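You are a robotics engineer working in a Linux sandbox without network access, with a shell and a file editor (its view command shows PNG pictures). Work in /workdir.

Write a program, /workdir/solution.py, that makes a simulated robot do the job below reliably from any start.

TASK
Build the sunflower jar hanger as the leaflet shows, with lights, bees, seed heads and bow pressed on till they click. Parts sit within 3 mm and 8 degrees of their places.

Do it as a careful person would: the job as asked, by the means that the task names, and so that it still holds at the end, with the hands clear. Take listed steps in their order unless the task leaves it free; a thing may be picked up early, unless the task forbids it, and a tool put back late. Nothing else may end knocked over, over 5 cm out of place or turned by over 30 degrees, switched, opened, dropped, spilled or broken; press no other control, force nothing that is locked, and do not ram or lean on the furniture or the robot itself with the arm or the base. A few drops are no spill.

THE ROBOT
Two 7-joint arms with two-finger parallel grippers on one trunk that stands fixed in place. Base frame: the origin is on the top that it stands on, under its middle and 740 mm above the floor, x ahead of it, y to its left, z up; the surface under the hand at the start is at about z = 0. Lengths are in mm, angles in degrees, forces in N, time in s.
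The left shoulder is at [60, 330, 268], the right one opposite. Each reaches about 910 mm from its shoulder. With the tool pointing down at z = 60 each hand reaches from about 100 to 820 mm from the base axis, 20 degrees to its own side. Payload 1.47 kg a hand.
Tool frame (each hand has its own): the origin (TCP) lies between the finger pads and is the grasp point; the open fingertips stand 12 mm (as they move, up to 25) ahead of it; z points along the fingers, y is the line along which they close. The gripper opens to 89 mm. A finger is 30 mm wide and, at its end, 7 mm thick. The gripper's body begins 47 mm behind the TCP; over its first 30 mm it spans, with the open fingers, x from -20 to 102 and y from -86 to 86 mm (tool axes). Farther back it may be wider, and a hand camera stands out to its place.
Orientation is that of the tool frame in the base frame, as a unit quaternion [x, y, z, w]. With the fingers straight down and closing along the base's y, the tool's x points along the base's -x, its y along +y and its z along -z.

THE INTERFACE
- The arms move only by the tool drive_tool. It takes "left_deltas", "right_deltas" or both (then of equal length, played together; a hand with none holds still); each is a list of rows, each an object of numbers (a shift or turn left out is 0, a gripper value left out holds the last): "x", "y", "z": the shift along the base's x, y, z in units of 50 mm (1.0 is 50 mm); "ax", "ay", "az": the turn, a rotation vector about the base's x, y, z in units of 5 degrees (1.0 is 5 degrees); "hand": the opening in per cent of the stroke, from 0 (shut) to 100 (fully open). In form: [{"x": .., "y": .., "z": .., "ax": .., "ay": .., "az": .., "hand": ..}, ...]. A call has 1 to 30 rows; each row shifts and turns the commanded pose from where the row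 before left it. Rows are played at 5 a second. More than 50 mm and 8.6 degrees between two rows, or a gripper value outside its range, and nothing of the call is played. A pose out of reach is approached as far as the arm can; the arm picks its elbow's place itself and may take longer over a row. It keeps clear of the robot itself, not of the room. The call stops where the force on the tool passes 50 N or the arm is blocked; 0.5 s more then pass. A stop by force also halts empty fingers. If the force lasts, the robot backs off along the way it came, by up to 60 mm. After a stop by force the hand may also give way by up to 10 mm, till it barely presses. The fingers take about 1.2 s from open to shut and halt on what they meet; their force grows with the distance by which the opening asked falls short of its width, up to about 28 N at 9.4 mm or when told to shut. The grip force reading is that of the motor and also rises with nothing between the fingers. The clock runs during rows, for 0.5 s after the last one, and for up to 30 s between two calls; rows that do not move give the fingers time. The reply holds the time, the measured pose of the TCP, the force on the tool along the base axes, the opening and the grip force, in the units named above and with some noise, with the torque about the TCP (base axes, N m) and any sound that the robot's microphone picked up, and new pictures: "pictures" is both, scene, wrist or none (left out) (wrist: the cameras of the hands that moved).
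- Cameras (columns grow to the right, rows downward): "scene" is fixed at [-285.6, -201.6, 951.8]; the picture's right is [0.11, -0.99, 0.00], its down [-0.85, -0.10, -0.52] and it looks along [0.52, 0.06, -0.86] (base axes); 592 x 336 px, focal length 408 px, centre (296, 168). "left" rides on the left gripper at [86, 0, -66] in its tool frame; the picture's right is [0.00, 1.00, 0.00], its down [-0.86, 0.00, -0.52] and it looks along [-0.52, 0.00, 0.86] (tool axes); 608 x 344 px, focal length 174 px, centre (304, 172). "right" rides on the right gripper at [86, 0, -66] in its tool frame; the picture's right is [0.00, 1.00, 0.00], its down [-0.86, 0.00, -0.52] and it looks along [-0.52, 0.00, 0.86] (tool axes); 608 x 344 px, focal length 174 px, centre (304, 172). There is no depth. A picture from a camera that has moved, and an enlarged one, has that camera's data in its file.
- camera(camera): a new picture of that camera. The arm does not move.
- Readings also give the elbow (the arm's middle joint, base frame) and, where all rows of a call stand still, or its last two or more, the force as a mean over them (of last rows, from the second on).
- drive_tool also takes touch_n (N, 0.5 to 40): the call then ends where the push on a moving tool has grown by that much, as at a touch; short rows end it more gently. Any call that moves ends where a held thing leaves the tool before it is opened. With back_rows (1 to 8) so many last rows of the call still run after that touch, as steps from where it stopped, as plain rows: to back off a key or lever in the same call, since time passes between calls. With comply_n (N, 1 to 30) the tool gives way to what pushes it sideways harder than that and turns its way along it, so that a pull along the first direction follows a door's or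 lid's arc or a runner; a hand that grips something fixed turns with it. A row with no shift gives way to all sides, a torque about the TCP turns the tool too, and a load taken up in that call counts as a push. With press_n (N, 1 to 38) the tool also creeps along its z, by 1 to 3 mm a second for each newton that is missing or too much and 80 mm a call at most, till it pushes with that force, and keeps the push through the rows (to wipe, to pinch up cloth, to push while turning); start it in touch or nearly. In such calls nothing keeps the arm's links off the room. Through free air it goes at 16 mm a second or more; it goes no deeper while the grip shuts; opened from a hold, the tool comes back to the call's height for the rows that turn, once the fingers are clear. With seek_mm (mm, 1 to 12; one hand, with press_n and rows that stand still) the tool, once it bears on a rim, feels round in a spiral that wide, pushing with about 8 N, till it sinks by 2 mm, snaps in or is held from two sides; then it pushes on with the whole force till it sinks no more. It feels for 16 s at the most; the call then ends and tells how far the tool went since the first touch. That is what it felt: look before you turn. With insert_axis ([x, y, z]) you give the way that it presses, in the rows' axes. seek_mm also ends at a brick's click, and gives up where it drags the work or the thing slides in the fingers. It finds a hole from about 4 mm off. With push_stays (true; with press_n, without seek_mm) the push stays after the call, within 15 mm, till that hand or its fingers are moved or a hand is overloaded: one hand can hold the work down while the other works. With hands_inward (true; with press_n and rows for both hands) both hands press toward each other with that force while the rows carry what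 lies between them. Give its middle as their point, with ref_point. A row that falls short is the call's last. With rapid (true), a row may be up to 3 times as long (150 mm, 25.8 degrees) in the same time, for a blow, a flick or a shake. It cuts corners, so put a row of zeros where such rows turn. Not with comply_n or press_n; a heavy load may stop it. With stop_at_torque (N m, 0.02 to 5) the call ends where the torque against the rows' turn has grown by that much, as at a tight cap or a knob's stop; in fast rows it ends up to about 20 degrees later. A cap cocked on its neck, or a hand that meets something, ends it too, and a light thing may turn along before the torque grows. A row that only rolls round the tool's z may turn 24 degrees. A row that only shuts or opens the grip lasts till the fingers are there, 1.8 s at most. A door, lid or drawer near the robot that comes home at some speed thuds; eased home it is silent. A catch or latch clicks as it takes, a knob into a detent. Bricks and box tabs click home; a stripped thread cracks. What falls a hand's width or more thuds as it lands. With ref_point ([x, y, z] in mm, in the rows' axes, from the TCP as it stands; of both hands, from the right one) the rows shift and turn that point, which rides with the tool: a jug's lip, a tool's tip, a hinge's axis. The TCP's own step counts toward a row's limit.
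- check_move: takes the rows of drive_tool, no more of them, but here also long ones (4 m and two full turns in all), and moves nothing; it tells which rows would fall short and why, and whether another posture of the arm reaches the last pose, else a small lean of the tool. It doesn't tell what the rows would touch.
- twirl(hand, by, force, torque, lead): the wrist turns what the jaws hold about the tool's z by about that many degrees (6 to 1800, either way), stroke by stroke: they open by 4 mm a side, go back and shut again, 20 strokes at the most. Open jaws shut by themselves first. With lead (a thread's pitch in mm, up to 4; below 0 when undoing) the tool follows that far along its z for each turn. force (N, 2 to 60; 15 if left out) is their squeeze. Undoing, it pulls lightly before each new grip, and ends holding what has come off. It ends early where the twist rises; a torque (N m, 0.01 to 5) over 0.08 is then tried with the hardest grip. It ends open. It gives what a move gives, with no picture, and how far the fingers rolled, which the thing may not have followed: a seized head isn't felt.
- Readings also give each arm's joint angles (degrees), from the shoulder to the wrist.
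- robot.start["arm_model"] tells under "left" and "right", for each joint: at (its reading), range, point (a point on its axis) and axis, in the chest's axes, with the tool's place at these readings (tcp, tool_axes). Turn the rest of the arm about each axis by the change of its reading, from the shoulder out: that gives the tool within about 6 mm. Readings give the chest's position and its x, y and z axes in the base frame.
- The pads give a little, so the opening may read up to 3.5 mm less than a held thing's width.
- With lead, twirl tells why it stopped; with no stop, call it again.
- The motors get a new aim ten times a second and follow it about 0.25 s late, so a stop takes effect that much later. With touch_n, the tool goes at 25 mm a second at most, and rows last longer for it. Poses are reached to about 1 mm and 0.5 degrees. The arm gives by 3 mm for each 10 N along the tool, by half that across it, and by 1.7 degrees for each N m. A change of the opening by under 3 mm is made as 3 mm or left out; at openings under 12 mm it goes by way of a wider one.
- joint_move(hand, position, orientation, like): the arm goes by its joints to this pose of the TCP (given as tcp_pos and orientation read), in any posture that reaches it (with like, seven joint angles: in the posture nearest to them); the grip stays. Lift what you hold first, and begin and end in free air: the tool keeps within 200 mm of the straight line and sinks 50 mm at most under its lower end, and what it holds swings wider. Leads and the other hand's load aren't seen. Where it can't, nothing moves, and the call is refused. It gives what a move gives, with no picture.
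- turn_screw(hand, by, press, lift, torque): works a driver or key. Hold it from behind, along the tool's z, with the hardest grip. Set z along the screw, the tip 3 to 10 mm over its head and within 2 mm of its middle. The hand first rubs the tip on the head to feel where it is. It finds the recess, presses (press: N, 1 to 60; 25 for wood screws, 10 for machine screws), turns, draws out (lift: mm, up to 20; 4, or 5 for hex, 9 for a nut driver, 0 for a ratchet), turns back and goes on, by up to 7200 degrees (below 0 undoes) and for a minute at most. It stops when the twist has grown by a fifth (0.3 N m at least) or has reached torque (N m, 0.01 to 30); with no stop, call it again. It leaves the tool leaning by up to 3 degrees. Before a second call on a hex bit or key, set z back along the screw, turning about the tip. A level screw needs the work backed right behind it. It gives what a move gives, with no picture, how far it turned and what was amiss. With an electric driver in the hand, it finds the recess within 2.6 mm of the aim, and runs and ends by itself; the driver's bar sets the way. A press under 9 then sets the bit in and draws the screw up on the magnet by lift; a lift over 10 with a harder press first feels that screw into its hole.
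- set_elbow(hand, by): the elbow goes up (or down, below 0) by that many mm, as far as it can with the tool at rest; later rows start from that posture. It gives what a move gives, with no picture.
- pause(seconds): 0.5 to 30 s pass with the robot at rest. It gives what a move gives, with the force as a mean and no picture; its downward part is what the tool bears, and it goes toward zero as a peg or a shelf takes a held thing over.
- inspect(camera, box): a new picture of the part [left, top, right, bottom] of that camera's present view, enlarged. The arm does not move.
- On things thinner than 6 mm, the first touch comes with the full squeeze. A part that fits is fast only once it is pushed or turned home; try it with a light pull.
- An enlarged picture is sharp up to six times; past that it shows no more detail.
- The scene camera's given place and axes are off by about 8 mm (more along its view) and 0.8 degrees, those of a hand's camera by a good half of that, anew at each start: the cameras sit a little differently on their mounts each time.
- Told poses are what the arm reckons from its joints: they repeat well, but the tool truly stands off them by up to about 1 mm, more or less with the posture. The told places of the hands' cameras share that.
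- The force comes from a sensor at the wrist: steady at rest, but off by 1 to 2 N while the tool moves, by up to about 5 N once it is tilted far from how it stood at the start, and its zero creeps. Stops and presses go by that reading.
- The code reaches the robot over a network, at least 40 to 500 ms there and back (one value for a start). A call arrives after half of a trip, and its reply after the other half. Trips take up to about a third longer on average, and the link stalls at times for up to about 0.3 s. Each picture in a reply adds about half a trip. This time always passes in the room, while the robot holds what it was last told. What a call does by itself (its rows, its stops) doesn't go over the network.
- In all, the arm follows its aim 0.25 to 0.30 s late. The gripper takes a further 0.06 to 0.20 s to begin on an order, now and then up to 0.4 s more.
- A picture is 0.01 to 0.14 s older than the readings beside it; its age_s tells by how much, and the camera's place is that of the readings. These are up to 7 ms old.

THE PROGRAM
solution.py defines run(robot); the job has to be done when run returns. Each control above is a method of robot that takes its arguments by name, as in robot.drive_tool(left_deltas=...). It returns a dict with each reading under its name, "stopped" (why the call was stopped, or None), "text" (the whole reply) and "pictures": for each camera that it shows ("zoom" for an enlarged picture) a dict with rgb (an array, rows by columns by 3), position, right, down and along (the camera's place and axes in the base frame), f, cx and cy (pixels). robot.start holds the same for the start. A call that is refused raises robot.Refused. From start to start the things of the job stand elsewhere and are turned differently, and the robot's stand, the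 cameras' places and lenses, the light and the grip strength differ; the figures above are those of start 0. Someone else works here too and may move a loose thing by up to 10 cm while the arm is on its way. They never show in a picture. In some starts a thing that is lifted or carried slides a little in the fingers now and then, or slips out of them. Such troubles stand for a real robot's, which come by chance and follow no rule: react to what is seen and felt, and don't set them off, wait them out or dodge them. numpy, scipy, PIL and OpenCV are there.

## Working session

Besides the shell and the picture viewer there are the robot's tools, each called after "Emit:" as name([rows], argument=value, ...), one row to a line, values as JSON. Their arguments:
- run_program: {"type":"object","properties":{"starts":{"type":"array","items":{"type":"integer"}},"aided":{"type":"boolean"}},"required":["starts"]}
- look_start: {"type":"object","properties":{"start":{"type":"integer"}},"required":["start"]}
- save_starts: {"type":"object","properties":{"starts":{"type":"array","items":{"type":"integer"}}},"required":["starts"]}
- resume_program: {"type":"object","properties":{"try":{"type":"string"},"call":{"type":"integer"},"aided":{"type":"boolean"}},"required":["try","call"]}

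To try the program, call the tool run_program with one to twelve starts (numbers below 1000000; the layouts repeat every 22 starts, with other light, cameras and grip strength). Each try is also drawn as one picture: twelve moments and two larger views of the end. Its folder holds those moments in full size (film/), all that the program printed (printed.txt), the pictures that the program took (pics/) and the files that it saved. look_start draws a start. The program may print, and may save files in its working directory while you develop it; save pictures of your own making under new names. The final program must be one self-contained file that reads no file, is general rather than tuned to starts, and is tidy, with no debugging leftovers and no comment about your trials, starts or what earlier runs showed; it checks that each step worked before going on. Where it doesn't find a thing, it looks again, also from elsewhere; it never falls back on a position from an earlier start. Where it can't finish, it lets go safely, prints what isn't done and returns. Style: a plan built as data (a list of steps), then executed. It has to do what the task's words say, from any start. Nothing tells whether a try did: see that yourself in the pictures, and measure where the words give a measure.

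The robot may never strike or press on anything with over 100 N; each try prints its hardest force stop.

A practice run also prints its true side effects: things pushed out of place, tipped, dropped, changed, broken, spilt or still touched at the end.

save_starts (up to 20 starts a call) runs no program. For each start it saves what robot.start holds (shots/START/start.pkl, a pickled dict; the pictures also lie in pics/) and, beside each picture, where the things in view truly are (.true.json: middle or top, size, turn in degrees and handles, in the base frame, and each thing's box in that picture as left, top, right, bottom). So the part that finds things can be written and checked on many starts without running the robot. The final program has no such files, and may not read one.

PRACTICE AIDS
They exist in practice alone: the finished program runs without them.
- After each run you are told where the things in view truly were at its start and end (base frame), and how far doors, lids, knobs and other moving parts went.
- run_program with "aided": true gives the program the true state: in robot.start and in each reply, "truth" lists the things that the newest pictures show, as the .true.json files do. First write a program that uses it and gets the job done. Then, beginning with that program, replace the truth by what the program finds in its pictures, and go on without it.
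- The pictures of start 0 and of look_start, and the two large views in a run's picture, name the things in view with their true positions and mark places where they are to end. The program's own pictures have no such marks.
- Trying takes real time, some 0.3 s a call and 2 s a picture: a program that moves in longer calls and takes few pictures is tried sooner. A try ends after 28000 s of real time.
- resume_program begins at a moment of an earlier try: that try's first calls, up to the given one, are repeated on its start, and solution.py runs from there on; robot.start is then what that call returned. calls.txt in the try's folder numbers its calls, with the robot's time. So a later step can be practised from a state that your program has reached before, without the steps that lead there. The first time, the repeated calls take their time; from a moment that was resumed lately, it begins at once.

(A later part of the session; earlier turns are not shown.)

```bash
cd /workdir; cat dev/src/00_head.py dev/src/10_shapes.py
```

```text
"""Build the sunflower jar hanger as the leaflet shows.

Lengths are in mm, angles in degrees; poses are 4 x 4 matrices in the base frame.
"""
import heapq
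from dataclasses import dataclass, field, replace
from functools import cached_property

import cv2
import numpy as np
from scipy import ndimage
from scipy.optimize import least_squares, minimize
from scipy.spatial import ConvexHull, cKDTree
from scipy.spatial.transform import Rotation


class Trouble(Exception):
    """Something didn't go as planned; the message says what."""


# ---------------------------------------------------------------- geometry

UP = np.array([0.0, 0.0, 1.0])


def about(axis, degrees):
    """Rotation matrices about the x, y or z axis (0, 1, 2)."""
    angle = np.radians(degrees)
    i, j = (axis + 1) % 3, (axis + 2) % 3
    R = np.zeros(np.shape(angle) + (3, 3))
    R[..., axis, axis] = 1
    R[..., i, i] = R[..., j, j] = np.cos(angle)
    R[..., j, i] = np.sin(angle)
    R[..., i, j] = -R[..., j, i]
    return R


def pose(position=(0, 0, 0), R=np.eye(3)):
    T = np.eye(4)
    T[:3, :3], T[:3, 3] = R, position
    return T


def flat(x=0.0, y=0.0, z=0.0, yaw=0.0):
    return pose((x, y, z), about(2, yaw))


def twist(v):
    """The pose of a shift v[:3] and a rotation vector v[3:]."""
    return pose(v[:3], Rotation.from_rotvec(v[3:], degrees=True).as_matrix())


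def inverse(T):
    return np.linalg.inv(T)


def apply(T, points):
    return np.asarray(points, float) @ np.swapaxes(T[..., :3, :3], -1, -2) + (
        T[:3, 3] if T.ndim == 2 else T[..., None, :3, 3])


def raised(T, by):
    return flat(z=by) @ T


def difference(A, B):
    """Shift and rotation vector that lead from A to B, in the base's axes."""
    turn = B[..., :3, :3] @ np.swapaxes(A[..., :3, :3], -1, -2)
    return np.concatenate([B[..., :3, 3] - A[..., :3, 3],
                           Rotation.from_matrix(turn).as_rotvec(degrees=True)], -1)


def apart(A, B):
    """Distance and angle between two poses."""
    d = difference(A, B)
    return norm(d[..., :3]), norm(d[..., 3:])


def norm(v):
    return np.linalg.norm(v, axis=-1)


def unit(v):
    return v / np.maximum(norm(v), 1e-9)[..., None]


def wrap(degrees, period=360.0):
    return (degrees + period / 2) % period - period / 2


def yaw_of(T):
    return np.degrees(np.arctan2(T[1, 0], T[0, 0]))


def lean_of(T):
    return np.degrees(np.arccos(np.clip(T[2, 2], -1, 1)))


def downward(yaw, tilt=0.0):
    """Tool axes with the camera facing along yaw and the fingers leaning that way by tilt."""
    return about(2, yaw) @ about(1, 180.0 - tilt)
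# ---------------------------------------------------------------- what the things look like

# Paints: colour as a share of the table's, the least and most that light and shade make of it, and its scatter.
PAINTS = {
    "table": (1.0, 1.0, 1.0, 0.5, 1.5, 0.045), "white": (1.16, 1.17, 1.19, 0.5, 1.2, 0.06),
    "black": (0.29, 0.28, 0.29, 0.3, 1.4, 0.07), "check": (0.5, 0.5, 0.5, 0.2, 1.5, 0.07),
    "hole": (0.25, 0.25, 0.25, 0.0, 1.4, 0.12), "blue": (0.69, 0.92, 1.0, 0.3, 1.25, 0.07),
    "green": (0.44, 0.65, 0.39, 0.25, 1.4, 0.06), "red": (0.72, 0.29, 0.32, 0.3, 1.4, 0.07),
    "brown": (0.56, 0.36, 0.27, 0.3, 1.3, 0.06), "raffia": (0.72, 0.49, 0.35, 0.4, 1.4, 0.06),
    "orange": (1.2, 0.7, 0.25, 0.4, 1.2, 0.09), "yellow": (1.14, 0.95, 0.29, 0.4, 1.3, 0.08),
    "honey": (1.3, 1.0, 0.54, 0.6, 1.2, 0.1), "pink": (1.31, 1.21, 1.15, 0.65, 1.15, 0.08),
    "ochre": (1.09, 0.84, 0.27, 0.45, 1.25, 0.1), "gold": (0.91, 0.72, 0.44, 0.45, 1.25, 0.07),
    "cream": (1.2, 1.1, 0.8, 0.55, 1.2, 0.08), "wood": (1.0, 0.86, 0.68, 0.45, 1.3, 0.07),
    "brass": (0.55, 0.52, 0.25, 0.4, 1.6, 0.12)}
PALETTE = np.array(list(PAINTS.values()), np.float32)


def oval(rx, ry=None, at=(0, 0), count=28):
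    angles = np.linspace(0, 2 * np.pi, count, endpoint=False)
    return np.c_[rx * np.cos(angles), (ry or rx) * np.sin(angles)] + at


def rounded(x0, x1, half, r):
    """A rectangle with rounded corners."""
    arc = oval(r, count=48)
    return np.vstack([np.roll(arc, -12 * k, 0)[:13] + corner for k, corner in enumerate(
        [(x1 - r, half - r), (x0 + r, half - r), (x0 + r, r - half), (x1 - r, r - half)])])


def level(outline, z):
    return np.c_[outline, np.full(len(outline), float(z))]


def turned(outline, degrees):
    return outline @ about(2, degrees)[:2, :2].T


def slab(outline, z0, z1, paint, layer=0, side=None):
    """The sides and the top face of a flat convex body."""
    return [(np.vstack([level(outline, z0), level(outline, z1)]), side or paint, layer),
            (level(outline, z1), paint, layer + 1)]


def lathe(profile, paint, layer=0, at=(0, 0)):
    """A round body, given by radii and heights."""
    return [(np.vstack([level(oval(r, at=at), z) for r, z in profile]), paint, layer)]


def spots(places, radius, z, paint, layer):
    return [(level(oval(radius, at=at), z), paint, layer) for at in places]


class Shape:
    """A thing as convex pieces (points, paint, layer); a later layer covers an earlier one."""

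    def __init__(self, pieces):
        self.pieces = pieces
        self.points = np.vstack([piece[0] for piece in pieces])
        self.first = np.cumsum([0] + [len(piece[0]) for piece in pieces])
        self.middles = np.array([(piece[0].min(0) + piece[0].max(0)) / 2 for piece in pieces])
        self.paints = np.array([list(PAINTS).index(piece[1]) for piece in pieces] + [-1])
        self.layers = np.array([piece[2] for piece in pieces] + [-1])
        self.radius, self.height = norm(self.points[:, :2]).max(), self.points[:, 2].max()

    @cached_property
    def cloud(self):
        """Points that cover the thing from above and from the sides."""
        rows = []
        for points, _, _ in self.pieces:
            low, high = points.min(0), points.max(0)
            hull = ConvexHull(points[:, :2])
            grid = np.mgrid[low[0]:high[0]:3, low[1]:high[1]:3].reshape(2, -1).T
            rows.append(level(grid[(grid @ hull.equations[:, :2].T + hull.equations[:, 2]).max(1) < 0], high[2]))
            rows += [level(points[hull.vertices, :2], z) for z in np.arange(high[2], low[2], -6)]
        rows = np.vstack(rows)
        return rows[np.unique(np.round(rows / 2), axis=0, return_index=True)[1]]


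def leaf_shape():
    x = np.linspace(-30, 30, 21)
    y = np.sqrt(41.1 ** 2 - x ** 2) - 28.1
    return Shape(slab(np.vstack([np.c_[x, y], np.c_[x, -y]]), 0, 9, "green") + spots([(-12, 0), (12, 0)], 3, 9, "hole", 2))


def plate_shape():
    outline = np.vstack([turned(oval(2.0, at=(28.7, 0), count=24)[[-2, -1, 0, 1, 2]], 30 + 60 * k) for k in range(6)])
    dots = [(-16.2, 6.3), (-16.2, -13.0), (6.8, -19.0), (10.0, 0.0)]
    return Shape(slab(outline, 0, 9, "honey", side="raffia") + spots(dots, 5.7, 9, "pink", 2)
                 + spots([(-21, -9), (-21, 9)], 2.4, 9, "hole", 3))


def band_shape():
    return Shape(slab(rounded(-16, 16, 75, 5.3), 0.3, 11, "raffia") + spots([(0, -42), (0, 42)], 3.45, 11, "hole", 2))


def ring_shape(radius, paint):
    petal = radius * np.array([[0, 0], [0.7605, -0.1736], [0.9, -0.1], [1, 0], [0.9, 0.1], [0.7605, 0.1736]])
    pieces = [piece for k in range(14) for piece in slab(turned(petal, k * 360 / 14), 0, 3, paint)]
    return Shape(pieces + slab(oval(12), 3, 12, paint, 2) + spots([(0, 0)], 3.4, 12, "hole", 4))


def head_shape(radius, paint):
    return Shape(lathe([(radius, 0), (radius, 9.3), (radius - 3, 12)], paint))


def bee_shape():
    cuts, pieces = [-16, -10.55, -7.1, -3.85, 3.9, 7.45, 11.55, 16], []
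    for k, ends in enumerate(zip(cuts, cuts[1:])):
        rim = np.vstack([np.sqrt(1 - (x / 16) ** 2) * oval(8.4, 5)[:15] @ [[0, 1, 0], [0, 0, 1]] + [x, 0, 9]
                         for x in np.linspace(*ends, 7)])
        pieces.append((np.vstack([rim, rim * [1, 1, 0]]), ("black", "ochre")[k % 2], 0))
    wing = turned(oval(7.5, 3.65), 28) + (1, 4.8)
    return Shape(pieces + [(np.vstack([level(wing, 13.5), level(wing, 14.7)]) * [1, side, 1], "white", 1) for side in (-1, 1)])


def light_shape(T=np.eye(4)):
    dome = [(6.55 * np.cos(a), 27.6 + 6.55 * np.sin(a)) for a in np.linspace(0, 1.5, 6)]
    pieces = lathe([(5.1, 0), (6, 1.2), (6, 23.8)], "white") + lathe([(6.35, 23.8)] + dome, "cream")
    return Shape([(apply(T, points), paint, layer) for points, paint, layer in pieces])


def bow_shape():
    y, half, top = np.array([[7, 13.4, 23, 28.5], [5.7, 8.8, 10.4, 10.8], [1.5, 5, 7, 2.8]])
    loop = np.vstack([np.c_[a * half, y, 7.2 + b * top] for a in (-1, 1) for b in (-1, 1)])
    tail = np.array([[7, 2, 4], [5, 8, 4], [27, 26, 2], [34, 15, 2]], float)
    pieces = [(cloth * [1, side, 1], "check", layer) for layer, cloth in enumerate((tail, loop)) for side in (-1, 1)]
    return Shape(pieces + lathe([(8, 8), (8, 12), (5, 16)], "gold", 2) + spots([(0, 0)], 5, 16, "gold", 3))


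BOARD_TOP = 12.0
LIGHT_HOLES = [(-56, 84), (36, 91), (136, 80), (-24, -86), (72, -88)]
BAND_PINS = [(-139, 42), (-139, -42)]
PLATE_PINS = [(-103, -43), (-103, -61)]
BEE_PINS = [(-70, 14), (-22, -40), (134, -76)]
LEAF_PLACES = [(68, 64, 20), (124, 22, 62), (34, -58, 15)]
POSTS = {"large": (2, 36), "small": (90, -32)}


def board_shape():
    def pin(at, radius, top, paint, foot=BOARD_TOP):
        return lathe([(radius, foot), (radius, top - 1.2), (radius - 0.8, top)], paint, 4, at)

    body, neck = rounded(-112.3, 160, 105, 37), rounded(-160, -90, 70, 6.5)
    pieces = slab(body, 0, BOARD_TOP, "blue") + slab(neck, 0, BOARD_TOP, "blue")
    pieces += spots(LIGHT_HOLES, 6, BOARD_TOP, "hole", 2)
    pieces += pin(BAND_PINS[0], 3, 29, "wood") + pin(BAND_PINS[1], 3, 23, "wood")
    for at in PLATE_PINS + BEE_PINS:
        pieces += pin(at, 1.85, 20.7 if at in PLATE_PINS else 17.3, "brass")
    for x, y, yaw in LEAF_PLACES:
        for at in turned(np.array([[-12, 0], [12, 0]]), yaw) + (x, y):
            pieces += pin(at, 2.45, 20.8, "wood")
    for at in POSTS.values():
        pieces += slab(oval(14, at=at), BOARD_TOP, 22, "wood", 2) + pin(at, 3, 53, "wood", 22)
    return Shape(pieces)


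def rack_shape():
    return Shape(slab(rounded(-20, 20, 90, 3), 0, 16, "wood") + spots([(0, y) for y in range(-72, 73, 36)], 6.5, 16, "hole", 2))


BOARD = board_shape()
```

```bash
cd /workdir; cat dev/src/20_arm.py dev/src/30_space.py
```

```text
# ---------------------------------------------------------------- the robot's build

HANDS = ("left", "right")
OTHER = {"left": "right", "right": "left"}
SHOULDER = {"left": np.array([60.0, 330.0, 268.0]), "right": np.array([60.0, -330.0, 268.0])}
SENSE = {"left": np.array([-1, 1, -1, 1, -1, 1, -1]), "right": np.ones(7)}
AXES = (2, 1, 2, 1, 2, 1, 2)
LINKS = np.array([[0, 0, 0], [0, 0, 0], [52.5, 0, 293], [-77.5, 0, 342.5], [0, 0, 0], [-76, 0, 247], [0, 0, 0]])
LIMITS = np.array([[-175, 175], [-116, 118], [-175, 175], [30, 181], [-175, 175], [-95, 178], [-175, 175]])
TOOL_AXES = about(2, 180.0)
CAMERA_MOUNT = pose((86, 0, -66), about(1, -31.1) @ about(2, 90.0))
STROKE = 88.9

# Balls that fill the links: joint that carries it, centre from that joint, radius.
ARM_BALLS = np.array([
    [0, 0, 55, 0, 62], [0, 0, -55, 0, 62], [1, 0, 50, 90, 58], [1, 0, -50, 90, 58], [1, 0, 0, 170, 56],
    [2, 25, 0, 235, 60], [3, 0, 50, 0, 66], [3, 0, -50, 0, 66], [3, -60, 45, 60, 66], [3, -60, -45, 60, 66],
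    [3, -77, 0, 130, 52], [3, -77, 0, 195, 50], [4, 0, 40, -80, 48], [4, 0, -40, -80, 48],
    [4, 0, 45, 0, 50], [4, 0, -45, 0, 50], [5, -76, 0, -10, 52], [5, -76, 0, 50, 48]])
SHOULDER_BALLS, WRIST_BALLS = slice(0, 5), slice(12, 18)
FIXED_BALLS = np.array(
    [[60 + x, y, z, r] for y in (-330, 330) for x, z, r in
     [(0, -5, 68), (0, 50, 56), (0, 100, 56), (0, 150, 56), (0, 200, 60), (-80, 30, 40)]]
    + [[0, 0, z, 58] for z in (10, 50)] + [[x, 0, 103, 34] for x in (-85, -45, 0, 42)]
    + [[-9 - 152 * k, 0, 113 + 600 * k, 34] for k in np.linspace(0, 1, 15)] + [[-130, 0, 860, 110]])


def fingertip(opening):
    """How far the fingertips stand ahead of the TCP."""
    return np.sqrt(55.0 ** 2 - (opening / 2 - 8.5) ** 2) - 29.8


def hand_balls(opening):
    """Balls that fill the hand (tool frame): those of the finger pads, and the others."""
    tip, y = fingertip(opening), opening / 2
    pads = [[x, s * (y + 3.5), tip - z, 3.8] for s in (-1, 1) for x in (-11.5, -4, 4, 11.5) for z in (3.8, 11)]
    pads += [[x, s * (y + 5.5), tip - z, 6.5] for s in (-1, 1) for x in (-9, 0, 9) for z in (20, 32)]
    rest = [[0, s * dy, z, r] for s in (-1, 1) for dy, z, r in
            [(y + 12, tip - 46, 15), (y + 23, tip - 66, 20), (22, -70, 24), (y / 2 + 30, -80, 24), (16, -102, 34)]]
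    rest += [[0, 0, -130, 45], [0, 0, -160, 45], [88, 0, -73, 26], [72, 0, -105, 14], [52, 0, -125, 14]]
    return np.array(pads), np.array(rest, float)


def chain(hand, q):
    """Axes and places of the seven joints, and the tool's pose, for rows of joint angles."""
    q = np.atleast_2d(q) * SENSE[hand]
    R, p = np.eye(3), np.tile(SHOULDER[hand], (len(q), 1))
    frames, places = [], []
    for i in range(7):
        R = R @ about(AXES[i], q[:, i])
        frames.append(R)
        places.append(p)
        p = p + R @ LINKS[i]
    T = np.tile(np.eye(4), (len(q), 1, 1))
    T[:, :3, :3], T[:, :3, 3] = R @ TOOL_AXES, p
    return np.stack(frames, 1), np.stack(places, 1), T


def link_balls(frames, places):
    joint = ARM_BALLS[:, 0]
    return places[:, joint] + np.einsum("nkij,kj->nki", frames[:, joint], ARM_BALLS[:, 1:4])


def follow(hand, q, goal, steps=4):
    """The joint angles to which a straight move leads: the arm takes the least joint motion."""
    q = np.array(q, float, ndmin=2)
    for left in [*range(steps, 0, -1), 1, 1]:
        frames, places, T = chain(hand, q)
        axes = frames[:, range(7), :, AXES].swapaxes(0, 1) * SENSE[hand][:, None]
        J = np.concatenate([np.cross(axes, T[:, None, :3, 3] - places) / 1000, axes], -1)
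        error = difference(T, goal) * np.repeat([1e-3, np.pi / 180], 3) / left
        q += np.degrees(J @ np.linalg.solve(J.swapaxes(1, 2) @ J + 1e-5 * np.eye(6), error[..., None]))[..., 0]
    return q


def slack(q):
    """Degrees left to the nearest joint limit."""
    return np.minimum(q - LIMITS[:, 0], LIMITS[:, 1] - q).min(-1)


def postures(hand, tools, step=6.0):
    """Joint angles that reach the tool poses, and for each row the index of its pose."""
    upper, fore = LINKS[2], LINKS[3]
    rolls = np.arange(-165.0, 166.0, step)
    index, q7 = np.repeat(np.arange(len(tools)), len(rolls)), np.tile(rolls, len(tools))
    R6 = tools[index, :3, :3] @ TOOL_AXES @ about(2, -q7)
    wrist = tools[index, :3, 3] - R6 @ LINKS[5] - SHOULDER[hand]
    bend = (norm(wrist) ** 2 - upper @ upper - fore @ fore) / (2 * norm(upper) * norm(fore))
    q4 = np.degrees(np.arccos(np.clip(bend, -1, 1)) + np.arctan2(upper[0], upper[2]) - np.arctan2(fore[0], fore[2]))
    line = unit(upper + about(1, q4) @ fore)
    across = np.cross([0, 1.0, 0], line)
    forearm = about(1, q4) @ UP
    w = unit(wrist)
    slope = np.sum(R6[:, :, 1] * w, -1)
    e1 = unit(R6[:, :, 1] - slope[:, None] * w)
    cos = -np.sum(forearm * line, -1) * slope / (np.sum(forearm * across, -1) * np.sqrt(1.000001 - slope ** 2))
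    k = np.flatnonzero((np.abs(bend) < 1) & (np.abs(cos) < 1))
    rows = []
    for side in (1, -1):
        n = cos[k, None] * e1[k] + side * np.sqrt(1 - cos[k, None] ** 2) * np.cross(w[k], e1[k])
        R3 = (np.stack([n, np.cross(w[k], n), w[k]], -1)
              @ np.stack([across[k], np.cross(line[k], across[k]), line[k]], 1))
        rest = (R3 @ about(1, q4[k])).swapaxes(1, 2) @ R6[k]
        for s in (1, -1):
            q = np.degrees(np.column_stack([
                np.arctan2(s * R3[:, 1, 2], s * R3[:, 0, 2]), s * np.arccos(np.clip(R3[:, 2, 2], -1, 1)),
                np.arctan2(s * R3[:, 2, 1], -s * R3[:, 2, 0]), np.radians(q4[k]),
                np.arctan2(-rest[:, 0, 1], rest[:, 1, 1]), np.arctan2(-rest[:, 2, 0], rest[:, 2, 2]),
                np.radians(q7[k])]))
            rows.append(q * SENSE[hand])
    q, index = np.concatenate(rows), np.tile(index[k], 4)
    keep = (slack(q) > 7) & (np.abs(q[:, 2]) < 110) & (np.abs(q[:, 4]) < 150)
    return q[keep], index[keep]


def awkwardness(q):
    """Low for a posture with the elbow up, away from the limits and from full stretch."""
    return ((q[:, 2] / 70) ** 2 + (q[:, 4] / 110) ** 2 + np.maximum(25 - slack(q), 0) / 15
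            + np.maximum(np.abs(q[:, 1]) - 60, 0) / 40)
# ---------------------------------------------------------------- free space and paths

LEAFLET_SIZE, LEAFLET_LEAN = (428.0, 306.0), 30.0
# The work place as seen from the middle of the leaflet's foot (x into the leaflet, y to its left).
TABLE = ((-590.0, 205.0), (-650.0, 650.0))
WALLS = np.array([[-1.0, 0.0, 208.0], [-0.392, 0.920, 715.0]])
HOVER = 60.0


def gap_between(a, radii_a, b, radii_b):
    """Least gap between two sets of balls, for each row of a."""
    squared = (a ** 2).sum(-1)[..., None] + (b ** 2).sum(-1)[..., None, :] - 2 * a @ np.swapaxes(b, -1, -2)
    return (np.sqrt(np.maximum(squared, 0)) - radii_a[:, None] - radii_b).min((-1, -2))


class Space:
    """The room left for one arm, with a given opening and load, among the given things."""

    def __init__(self, hand, leaflet, other_balls, things, opening, load=None):
        self.hand, self.to_room = hand, inverse(leaflet)
        self.pads, self.rest = hand_balls(opening)
        self.load = np.zeros((0, 4)) if load is None else load
        self.robot = np.vstack([FIXED_BALLS, other_balls + [0, 0, 0, 25]])
        self.tree = cKDTree(things if len(things) else [[0, 0, -1e4]])

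    def from_room(self, centres, radii):
        x, y, z = np.moveaxis(apply(self.to_room, centres), -1, 0)
        sin, cos = np.sin(np.radians(LEAFLET_LEAN)), np.cos(np.radians(LEAFLET_LEAN))
        front, along = z * sin - x * cos, x * sin + z * cos
        beyond = np.maximum(along - LEAFLET_SIZE[1], 0)
        profile = np.where(beyond > 0, np.hypot(front, beyond), front)
        profile = np.where(front < 0, np.maximum(z - LEAFLET_SIZE[1] * cos, 0), profile)
        gap = np.hypot(profile, np.maximum(np.abs(y) - LEAFLET_SIZE[0] / 2, 0))
        for a, b, c in WALLS:
            gap = np.minimum(gap, a * x + b * y + c)
        return (gap - radii).min(-1)

    def from_things(self, centres, radii):
        gap = np.full(centres.shape[:-1], 100.0)
        low = centres[..., 2] - radii < 80
        gap[low] = self.tree.query(centres[low], distance_upper_bound=90)[0]
        return np.minimum((gap - radii).min(-1), 25)

    def hand_gap(self, tools):
        """Spare room round the hand at these tool poses; below 0 it is too tight."""
        small = np.vstack([self.pads, self.load])
        pads, rest = apply(tools, small[:, :3]), apply(tools, self.rest[:, :3])
        radii = self.rest[:, 3]
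        return np.min([
            self.from_room(pads, small[:, 3]) - 6, self.from_things(pads, small[:, 3]) - 1.5,
            gap_between(pads, small[:, 3], self.robot[:, :3], self.robot[:, 3]) - 4,
            self.from_room(rest, radii) - 8, self.from_things(rest, radii) - 4,
            (rest[..., 2] - radii).min(-1) - 6,
            gap_between(rest, radii, self.robot[:, :3], self.robot[:, 3]) - 6], 0)

    def arm_gap(self, q):
        """Spare room round the arm's links in these postures."""
        frames, places, tools = chain(self.hand, q)
        links, radii = link_balls(frames, places), ARM_BALLS[:, 4]
        hand = np.vstack([self.rest, self.load, self.pads[::5]])
        front = np.concatenate([links[:, WRIST_BALLS], apply(tools, hand[:, :3])], 1)
        front_radii = np.concatenate([radii[WRIST_BALLS], hand[:, 3]])
        return np.min([
            self.from_room(links, radii) - 20, (links[..., 2] - radii).min(-1) - 25,
            self.from_things(links[:, WRIST_BALLS], radii[WRIST_BALLS]) - 4,
            gap_between(links[:, 5:], radii[5:], self.robot[:, :3], self.robot[:, 3]) - 10,
            gap_between(front, front_radii, links[:, SHOULDER_BALLS], radii[SHOULDER_BALLS]) - 6,
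            gap_between(apply(tools, self.rest[-5:, :3]), self.rest[-5:, 3], links[:, 6:14], radii[6:14]) - 4], 0)

    def gap(self, q):
        return np.minimum(self.arm_gap(q), self.hand_gap(chain(self.hand, q)[2]))

    def reach(self, tools, near=None, rise=HOVER, tries=10):
        """For each tool pose: the cost of getting there from straight above, and the posture to begin in."""
        tools = np.asarray(tools)
        costs, best = np.full(len(tools), np.inf), np.zeros((len(tools), 7))
        room = self.hand_gap(tools)
        for height in np.linspace(0, rise, 6)[1:] if rise else ():
            open_ = room > 0
            room[open_] = np.minimum(room[open_], self.hand_gap(raised(tools[open_], height)))
        open_ = np.flatnonzero(room > 0)
        q, index = postures(self.hand, tools[open_])
        index = open_[index]
        cost = awkwardness(q) + np.maximum(5 - room[index], 0) / 4
        if near is not None:
            cost += np.abs(q - near).max(1) / 250 + np.abs(q - near).mean(1) / 100
        order = np.lexsort((cost, index))
        q, index, cost = q[order], index[order], cost[order]
        rank = np.arange(len(q)) - np.searchsorted(index, index)
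        for first, last in ((0, 2), (2, tries), (tries, 5 * tries)):
            k = np.flatnonzero((rank >= first) & (rank < last) & np.isinf(costs[index]))
            gap = self.arm_gap(q[k]) if len(k) else np.zeros(0)
            k, gap = k[gap > 0], gap[gap > 0]
            if not len(k):
                continue
            goal = raised(tools[index[k]], rise)
            above = follow(self.hand, q[k], goal, 2)
            gap = np.minimum(gap, self.arm_gap(above))
            good = (gap > 0) & (slack(above) > 5) & (apart(chain(self.hand, above)[2], goal)[0] < 1)
            for i, total, start in zip(index[k][good], (cost[k] + np.maximum(15 - gap, 0) / 15)[good], above[good]):
                if total < costs[i]:
                    costs[i], best[i] = total, start
        return costs, best

    def route(self, start, goal):
        """Postures that lead from start to goal by straight moves of the joints, or None."""
        ends = np.array([start, goal])
        need = np.minimum(self.gap(ends), 10) - 1.5

        def free(a, b):
            q = np.linspace(a, b, int(np.abs(b - a).max() / 2.5) + 3)
            close = np.abs(q[:, None] - ends).max(-1) < 12
            return np.all(self.gap(q) > np.where(close, need, max(need.min(), 4)).min(-1))

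        if free(start, goal):
            return [start, goal]
        tools = chain(self.hand, ends)[2]
        lifted = [follow(self.hand, ends, raised(tools, by)) for by in (40, 100, 200)]
        folded = [ends * [1, 0, 0, 0, 0, 0, 1] + [0, q2, 0, q4, 0, 180 - q2 - q4, 0]
                  for q2, q4 in ((-30, 120), (-10, 80), (0, 45))]
        mixed = [np.where(np.arange(7) == 6, pair[::-1], pair) for pair in lifted[1:] + folded]
        random = np.random.default_rng(0)
        share = random.random((80, 1))
        scattered = share * lifted[1][0] + (1 - share) * lifted[1][1] + random.normal(0, 22, (80, 7))
        nodes = np.vstack(lifted + folded + mixed + [scattered])
        nodes = nodes[slack(nodes) > 3]
        nodes = np.vstack([ends, nodes[self.gap(nodes) > 2]])
        length = np.abs(nodes[:, None] - nodes) @ [1, 1.5, 1, 1, 0.5, 0.5, 0.3] + 25
        queue, done = [(0.0, 0.0, [0])], set()
        while queue:
            _, so_far, way = heapq.heappop(queue)
            here = way[-1]
            if here in done or (len(way) > 1 and not free(nodes[way[-2]], nodes[here])):
                continue
            if here == 1:
                return list(nodes[way])
            done.add(here)
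            for k in set(range(len(nodes))) - done:
                heapq.heappush(queue, (so_far + length[here, k] + length[k, 1] * (k != 1),
                                       so_far + length[here, k], way + [k]))
        return None


def short_legs(hand, a, b):
    """Cut a straight move of the joints into legs on which the tool runs nearly straight."""
    p = chain(hand, np.linspace(a, b, 15))[2][:, :3, 3]
    bulge = norm(p - np.linspace(p[0], p[-1], 15)).max()
    if bulge < 110 and p[:, 2].min() > min(p[0, 2], p[-1, 2]) - 25 and np.abs(b - a).max() < 170:
        return [b]
    return short_legs(hand, a, (a + b) / 2) + short_legs(hand, (a + b) / 2, b)
```

```bash
cd /workdir; cat dev/src/40_picture.py dev/src/45_fit.py
```

```text
# ---------------------------------------------------------------- pictures

@dataclass
class Picture:
    """A picture with its camera's pose (x right, y down, z along the view)."""
    rgb: np.ndarray
    camera: np.ndarray
    f: float
    centre: np.ndarray
    hand: str = None
    tool: np.ndarray = None
    opening: float = STROKE
    white: np.ndarray = None
    hidden: np.ndarray = None

    def __post_init__(self):
        if self.hidden is None:
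            self.hidden = np.zeros(self.rgb.shape[:2], np.uint8)

    @cached_property
    def colours(self):
        """The colours as shares of the table's."""
        return blur(self.rgb, 0.7) / np.float32(self.white)

    def crop(self, points, margin, finest):
        """The part round the points, with no more than finest pixels per mm; None if it shows none of them."""
        pixels = self.project(points)
        ahead = pixels[:, 0] > -1e4
        if not ahead.any():
            return None
        scale = np.median(self.scale(points[ahead]))
        low = np.maximum(pixels[ahead].min(0) - margin * scale - 8, 0).astype(int)
        high = np.minimum(pixels[ahead].max(0) + margin * scale + 8, self.hidden.shape[::-1]).astype(int)
        k = min(finest / scale, 1.0)
        if (high - low).min() * k < 12:
            return None
        rgb, hidden = (cv2.resize(a[low[1]:high[1], low[0]:high[0]], None, fx=k, fy=k, interpolation=how)
                       for a, how in ((self.rgb, cv2.INTER_AREA), (self.hidden, cv2.INTER_NEAREST)))
        return replace(self, rgb=rgb, hidden=hidden, f=self.f * k, centre=(self.centre - low + 0.5) * k - 0.5)

    def from_above(self, low, high, z=6.0, step=1.0):
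        """The same view as a map of the level z between two corners, with step mm to the pixel."""
        eye, size = self.camera[:3, 3], np.int32((np.asarray(high) - low) / step)
        top = replace(self, camera=pose(eye, about(0, 180.0)), f=(eye[2] - z) / step,
                      centre=np.array([eye[0] - low[0], high[1] - eye[1]]) / step)
        source = self.crop(top.at_height(box((0, 0, 0), (*size, 0))[:, :2], z), 1e4, 2 / step) or self
        warp = source.matrix() @ inverse(top.matrix())
        top.rgb, top.hidden = (cv2.warpPerspective(a, warp, size, flags=how | cv2.WARP_INVERSE_MAP, borderValue=1)
                               for a, how in ((source.rgb, cv2.INTER_LINEAR), (source.hidden, cv2.INTER_NEAREST)))
        return top

    def matrix(self):
        """Turns a direction in the base's axes into a pixel."""
        return np.array([[self.f, 0, self.centre[0]], [0, self.f, self.centre[1]], [0, 0, 1]]) @ self.camera[:3, :3].T

    def project(self, points):
        p = apply(inverse(self.camera), points)
        pixels = self.f * p[..., :2] / np.maximum(p[..., 2:], 1e-3) + self.centre
        return np.where(p[..., 2:] > 5, pixels, -1e4)

    def rays(self, pixels):
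        d = (np.asarray(pixels, float) - self.centre) / self.f
        return np.concatenate([d, np.ones(d.shape[:-1] + (1,))], -1) @ self.camera[:3, :3].T

    def at_height(self, pixels, z):
        d, eye = self.rays(pixels), self.camera[:3, 3]
        return eye + d * (z - eye[2]) / np.minimum(d[..., 2:], -1e-3)

    def scale(self, points):
        """Pixels per mm at these points."""
        return self.f / np.maximum(apply(inverse(self.camera), points)[..., 2], 10.0)

    def shows(self, pixels, border=2):
        """Whether the pixels lie in the picture and aren't hidden by the robot."""
        h, w = self.hidden.shape
        u, v = pixels[..., 0], pixels[..., 1]
        inside = (u > border) & (u < w - 1 - border) & (v > border) & (v < h - 1 - border)
        return inside & (self.hidden[np.clip(v, 0, h - 1).astype(int), np.clip(u, 0, w - 1).astype(int)] == 0)

    def hide(self, points):
        """Mark the outline of a convex body as hiding what lies behind it."""
        p = apply(inverse(self.camera), points)
        if p[:, 2].max() > 20:
            pixels = self.f * p[:, :2] / np.maximum(p[:, 2:], 8.0) + self.centre
            cv2.fillConvexPoly(self.hidden, cv2.convexHull(np.clip(pixels, -2e4, 2e4).astype(np.int32)), 1)

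    def hide_fingers(self, margin):
        tip, y = fingertip(self.opening), self.opening / 2
        for s in (-1, 1):
            for x, y0, y1, z0, z1 in ((15, y, y + 7, tip - 40, tip), (9, y, y + 12, tip - 45, tip - 14),
                                      (16, y + 2, y + 20, tip - 56, tip - 38), (17, y + 8, y + 42, -80, tip - 50)):
                self.hide(apply(self.tool, box((-x, min(s * y0, s * y1), z0), (x, max(s * y0, s * y1), z1), margin)))
        self.hide(apply(self.tool, box((-20, -45, -75), (20, 45, -47), margin)))

    def hide_balls(self, balls):
        for ball in balls:
            self.hide(ball[:3] + ball[3] * SPHERE)


def box(low, high, margin=0.0):
    return np.array([[x, y, z] for x in (low[0] - margin, high[0] + margin)
                     for y in (low[1] - margin, high[1] + margin) for z in (low[2] - margin, high[2] + margin)], float)


SPHERE = unit(np.array([[x, y, z] for x in (-1, 0, 1) for y in (-1, 0, 1) for z in (-1, 0, 1) if x or y or z], float))


def sample(image, pixels):
    """The image's values at these pixels, whatever the shape of their array."""
    grid = np.float32(pixels).reshape(-1, 2)
    padded = np.resize(grid, (len(grid) // 1024 + 1, 1024, 2))
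    values = cv2.remap(image, padded, None, cv2.INTER_LINEAR, borderMode=cv2.BORDER_REPLICATE)
    return values.reshape((-1,) + image.shape[2:])[:len(grid)].reshape(pixels.shape[:-1] + image.shape[2:])


def blur(image, sigma):
    return cv2.GaussianBlur(np.float32(image), (0, 0), max(sigma, 0.1))


def greyish(colours, within):
    """Whether colours, as shares of the table's, may be the table."""
    shade = colours.mean(-1)
    return (norm(colours - shade[..., None]) < within * shade) & (shade > 0.5)


# The leaflet's title and drawings: middle and half size on the sheet, and how dark they are.
LEAFLET_INK = [(-154, 220, 42, 22, .7), (-51, 220, 42, 22, .35), (52, 217, 42, 22, .4), (155, 220, 42, 22, .35),
               (-154, 128, 42, 22, .35), (-51, 130, 42, 24, .35), (52, 130, 42, 24, .3), (148, 122, 42, 23, .3),
               (-138, 24, 33, 17, .35), (-25, 49, 56, 30, .9), (131, 45, 53, 35, .9), (-12, 289, 188, 9, .5)]


def on_leaflet(u, v):
    lean = np.radians(LEAFLET_LEAN)
    return np.stack([v * np.sin(lean), -u, v * np.cos(lean)], -1)


def find_leaflet(pictures):
    """The pose of the leaflet's foot, found by the pattern of its drawings, or None."""
    def matcher(step):
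        u, v = np.meshgrid(np.arange(-208.0, 209, 2), np.arange(4.0, 303, 2))
        ink = sum(dark * ((np.abs(u - a) < w) & (np.abs(v - b) < h)) for a, b, w, h, dark in LEAFLET_INK)
        pick = np.s_[step // 4::step // 2, step // 4::step // 2]
        ink, points = blur(ink, step / 4)[pick].ravel(), on_leaflet(u[pick], v[pick]).reshape(-1, 3)
        shades = []
        for p in pictures:
            red, sigma = np.log(p.rgb[..., 0] + 30.0), step / 2.5 * p.scale(np.array([550.0, -100, 100]))
            shades.append(np.clip(blur(red, 6 * sigma + 8) - blur(red, sigma), -0.3, 0.4))

        def score(places):
            T = np.array([flat(x, y, 0, yaw) for x, y, yaw in places])
            total = 0
            for p, shade in zip(pictures, shades):
                pixels = p.project(apply(T, points))
                seen = p.shows(pixels)
                count = np.maximum(seen.sum(1, keepdims=True), 1)
                a, b = [(x - (x * seen).sum(1, keepdims=True) / count) * seen for x in (sample(shade, pixels), ink)]
                match = (a * b).sum(1) / (np.maximum(norm(a), 0.04 * np.sqrt(count[:, 0])) * norm(b) + 1e-6)
                total = total + np.maximum(match, 0) ** 2 * seen.mean(1)
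            return total
        return score

    coarse, fine = matcher(24), matcher(8)
    places = np.array([[r * np.cos(np.radians(yaw)) - s * np.sin(np.radians(yaw)),
                        r * np.sin(np.radians(yaw)) + s * np.cos(np.radians(yaw)), yaw]
                       for yaw in range(-75, 76, 8) for r in range(200, 760, 20) for s in range(-620, 621, 22)])
    scores = np.concatenate([coarse(some) for some in np.array_split(places, 20)])
    fits = [minimize(lambda x: -fine([x])[0], guess, method="Nelder-Mead",
                     options=dict(initial_simplex=guess + np.diag([12, 12, 4, 0])[:, :3], xatol=0.3, fatol=1e-3))
            for guess in places[np.argsort(-scores)[:12]]]
    best = min(fits, key=lambda fit: fit.fun)
    find_leaflet.debug = sorted((round(f.fun, 2), *f.x.round()) for f in fits)
    return flat(best.x[0], best.x[1], 0, best.x[2]) if best.fun < -0.3 else None
# ---------------------------------------------------------------- matching shapes to pictures

def misfit(colours, paint):
    """How far colours lie from what a paint (given by its number) may look like, in standard deviations."""
    nominal, (low, high, scatter) = PALETTE[paint, :3], np.moveaxis(PALETTE[paint, 3:], -1, 0)
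    shade = np.clip((colours * nominal).sum(-1) / (nominal ** 2).sum(-1), low, high)
    return norm(colours - shade[..., None] * nominal) / scatter


def draw(picture, shape, T):
    """The number of the piece that each pixel shows (-1 for none), and the corners of each piece's outline."""
    pixels = np.float32(picture.project(apply(T, shape.points)))
    labels, outlines = np.full(picture.hidden.shape, -1, np.int16), {}
    for k in np.lexsort((-norm(apply(T, shape.middles) - picture.camera[:3, 3]), shape.layers[:-1])).tolist():
        index = np.arange(shape.first[k], shape.first[k + 1])
        index = index[pixels[index, 0] > -1e4]
        if len(index) > 2:
            outlines[k] = index[cv2.convexHull(pixels[index], returnPoints=False)[:, 0]]
            cv2.fillConvexPoly(labels, np.int32(np.round(pixels[outlines[k]] * 16)), k, shift=4)
    return labels, outlines


def edges(picture, shape, T, spacing=4.0):
    """Points on the shape's visible edges: place on the shape, pixel, outward normal, paint inside and outside."""
    labels, outlines = draw(picture, shape, T)
    corners, rows = picture.project(apply(T, shape.points)), [np.zeros((0, 6))]
    for k, index in outlines.items():
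        index = np.r_[index, index[0]]
        sides = np.diff(corners[index], axis=0)
        run = np.r_[0, np.cumsum(np.minimum(norm(sides), 1500))]
        at = np.interp(np.arange(spacing / 2, run[-1], spacing), run, np.arange(len(run)))
        side, share = at.astype(int), at[:, None] % 1
        rows.append(np.c_[shape.points[index[side]] * (1 - share) + shape.points[index[side + 1]] * share,
                          unit(sides[side, ::-1] * [1, -1]), np.full(len(at), k)])
    rows = np.vstack(rows)
    pixels = picture.project(apply(T, rows[:, :3]))
    seen = picture.shows(pixels - 3 * rows[:, 3:5]) & picture.shows(pixels + 3 * rows[:, 3:5])
    points, normals, piece, pixels = rows[seen, :3], rows[seen, 3:5], rows[seen, 5].astype(int), pixels[seen]
    inner, outer = (labels[tuple(np.int32(np.round(pixels + s * normals)).T[::-1])] for s in (-1.3, 2.0))
    keep = (inner == piece) & ((shape.paints[outer] != shape.paints[piece]) | (shape.layers[outer] != shape.layers[piece]))
    return points[keep], pixels[keep], normals[keep], shape.paints[piece[keep]], shape.paints[outer[keep]]


def edge_profiles(picture, pixels, normals, inside, outside, reach):
    """Along each normal: the places (pixels from the start) of steps in colour, and how well each suits the paints."""
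    steps = np.arange(-reach - 3, reach + 4)
    line = pixels[:, None] + steps[:, None] * normals[:, None]
    colours = sample(picture.colours, line)
    step = norm(colours[:, 2:] - colours[:, :-2])
    before, here, after = step[:, 1:-3], step[:, 2:-2], step[:, 3:-1]
    places = steps[3:-3] + np.clip(0.5 * (before - after) / np.minimum(before - 2 * here + after, -1e-6), -0.5, 0.5)
    inner, outer = colours[:, 1:-5], colours[:, 5:-1]

    def suits(colours, paint):
        return 1 / (1 + (misfit(colours, paint[:, None]) / 3.5) ** 2)

    beyond = np.where(outside[:, None] < 0, 1.2 - 0.6 * suits(outer, inside), 0.3 + 0.7 * suits(outer, outside))
    faint = 0.05 * (0.4 + norm(colours[:, 3:-3]))
    worth = here ** 2 / (here ** 2 + faint ** 2) * suits(inner, inside) * np.minimum(beyond, 1)
    return places, worth * (here >= before) * (here > after) * picture.shows(line[:, 3:-3])


def fit(pictures, shape, place, doubt, reaches=(4.0, 1.5, 0.7)):
    """Fit a shape's edges to pictures.

    place(x, picture) is the shape's pose for the unknowns x, which lie near 0 within about doubt.
    Returns x, and the share of the edges that were found.
    """
    doubt = np.asarray(doubt, float)
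    x, found = np.zeros(len(doubt)), 0.0
    for reach in reaches:
        slopes, places, worths, blurs = [], [], [], []
        for whole in pictures:
            T = place(x, whole)
            p = whole.crop(apply(T, shape.points), 2 * reach + 3, 7 / reach)
            points, pixels, normals, inside, outside = edges(p, shape, T) if p else [()] * 5
            if len(points) < 8:
                continue
            scale = p.scale(apply(T, points))[:, None]
            at, worth = edge_profiles(p, pixels, normals, inside, outside, 8)
            moved = np.array([p.project(apply(place(x + 0.01 * e, whole), points)) for e in np.eye(len(x))])
            slopes.append(((moved - pixels) * normals).sum(-1).T / 0.01 / scale)
            places.append(at / scale)
            worths.append(worth)
            blurs.append(1 / scale)
        if not slopes:
            return x, 0.0
        J, places, worths, pixel = (np.vstack(a) for a in (slopes, places, worths, blurs))
        dx, rows = np.zeros(len(x)), np.arange(len(J))
        for width in np.repeat([1.0, 0.5, 0.25], 3) * reach:
            width = np.maximum(width, pixel)
            weights = worths / (1 + ((places - (J @ dx)[:, None]) / width) ** 2) ** 2
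            best = weights.argmax(1)
            w = weights[rows, best] / (pixel[:, 0] + 0.2) ** 2
            dx = np.linalg.solve(J.T * w @ J + np.diag(doubt ** -2), J.T * w @ places[rows, best] - x / doubt ** 2)
        x = x + dx
        found = (worths * (np.abs(places - (J @ dx)[:, None]) < 0.25 + pixel)).max(1).mean()
    return x, found
```

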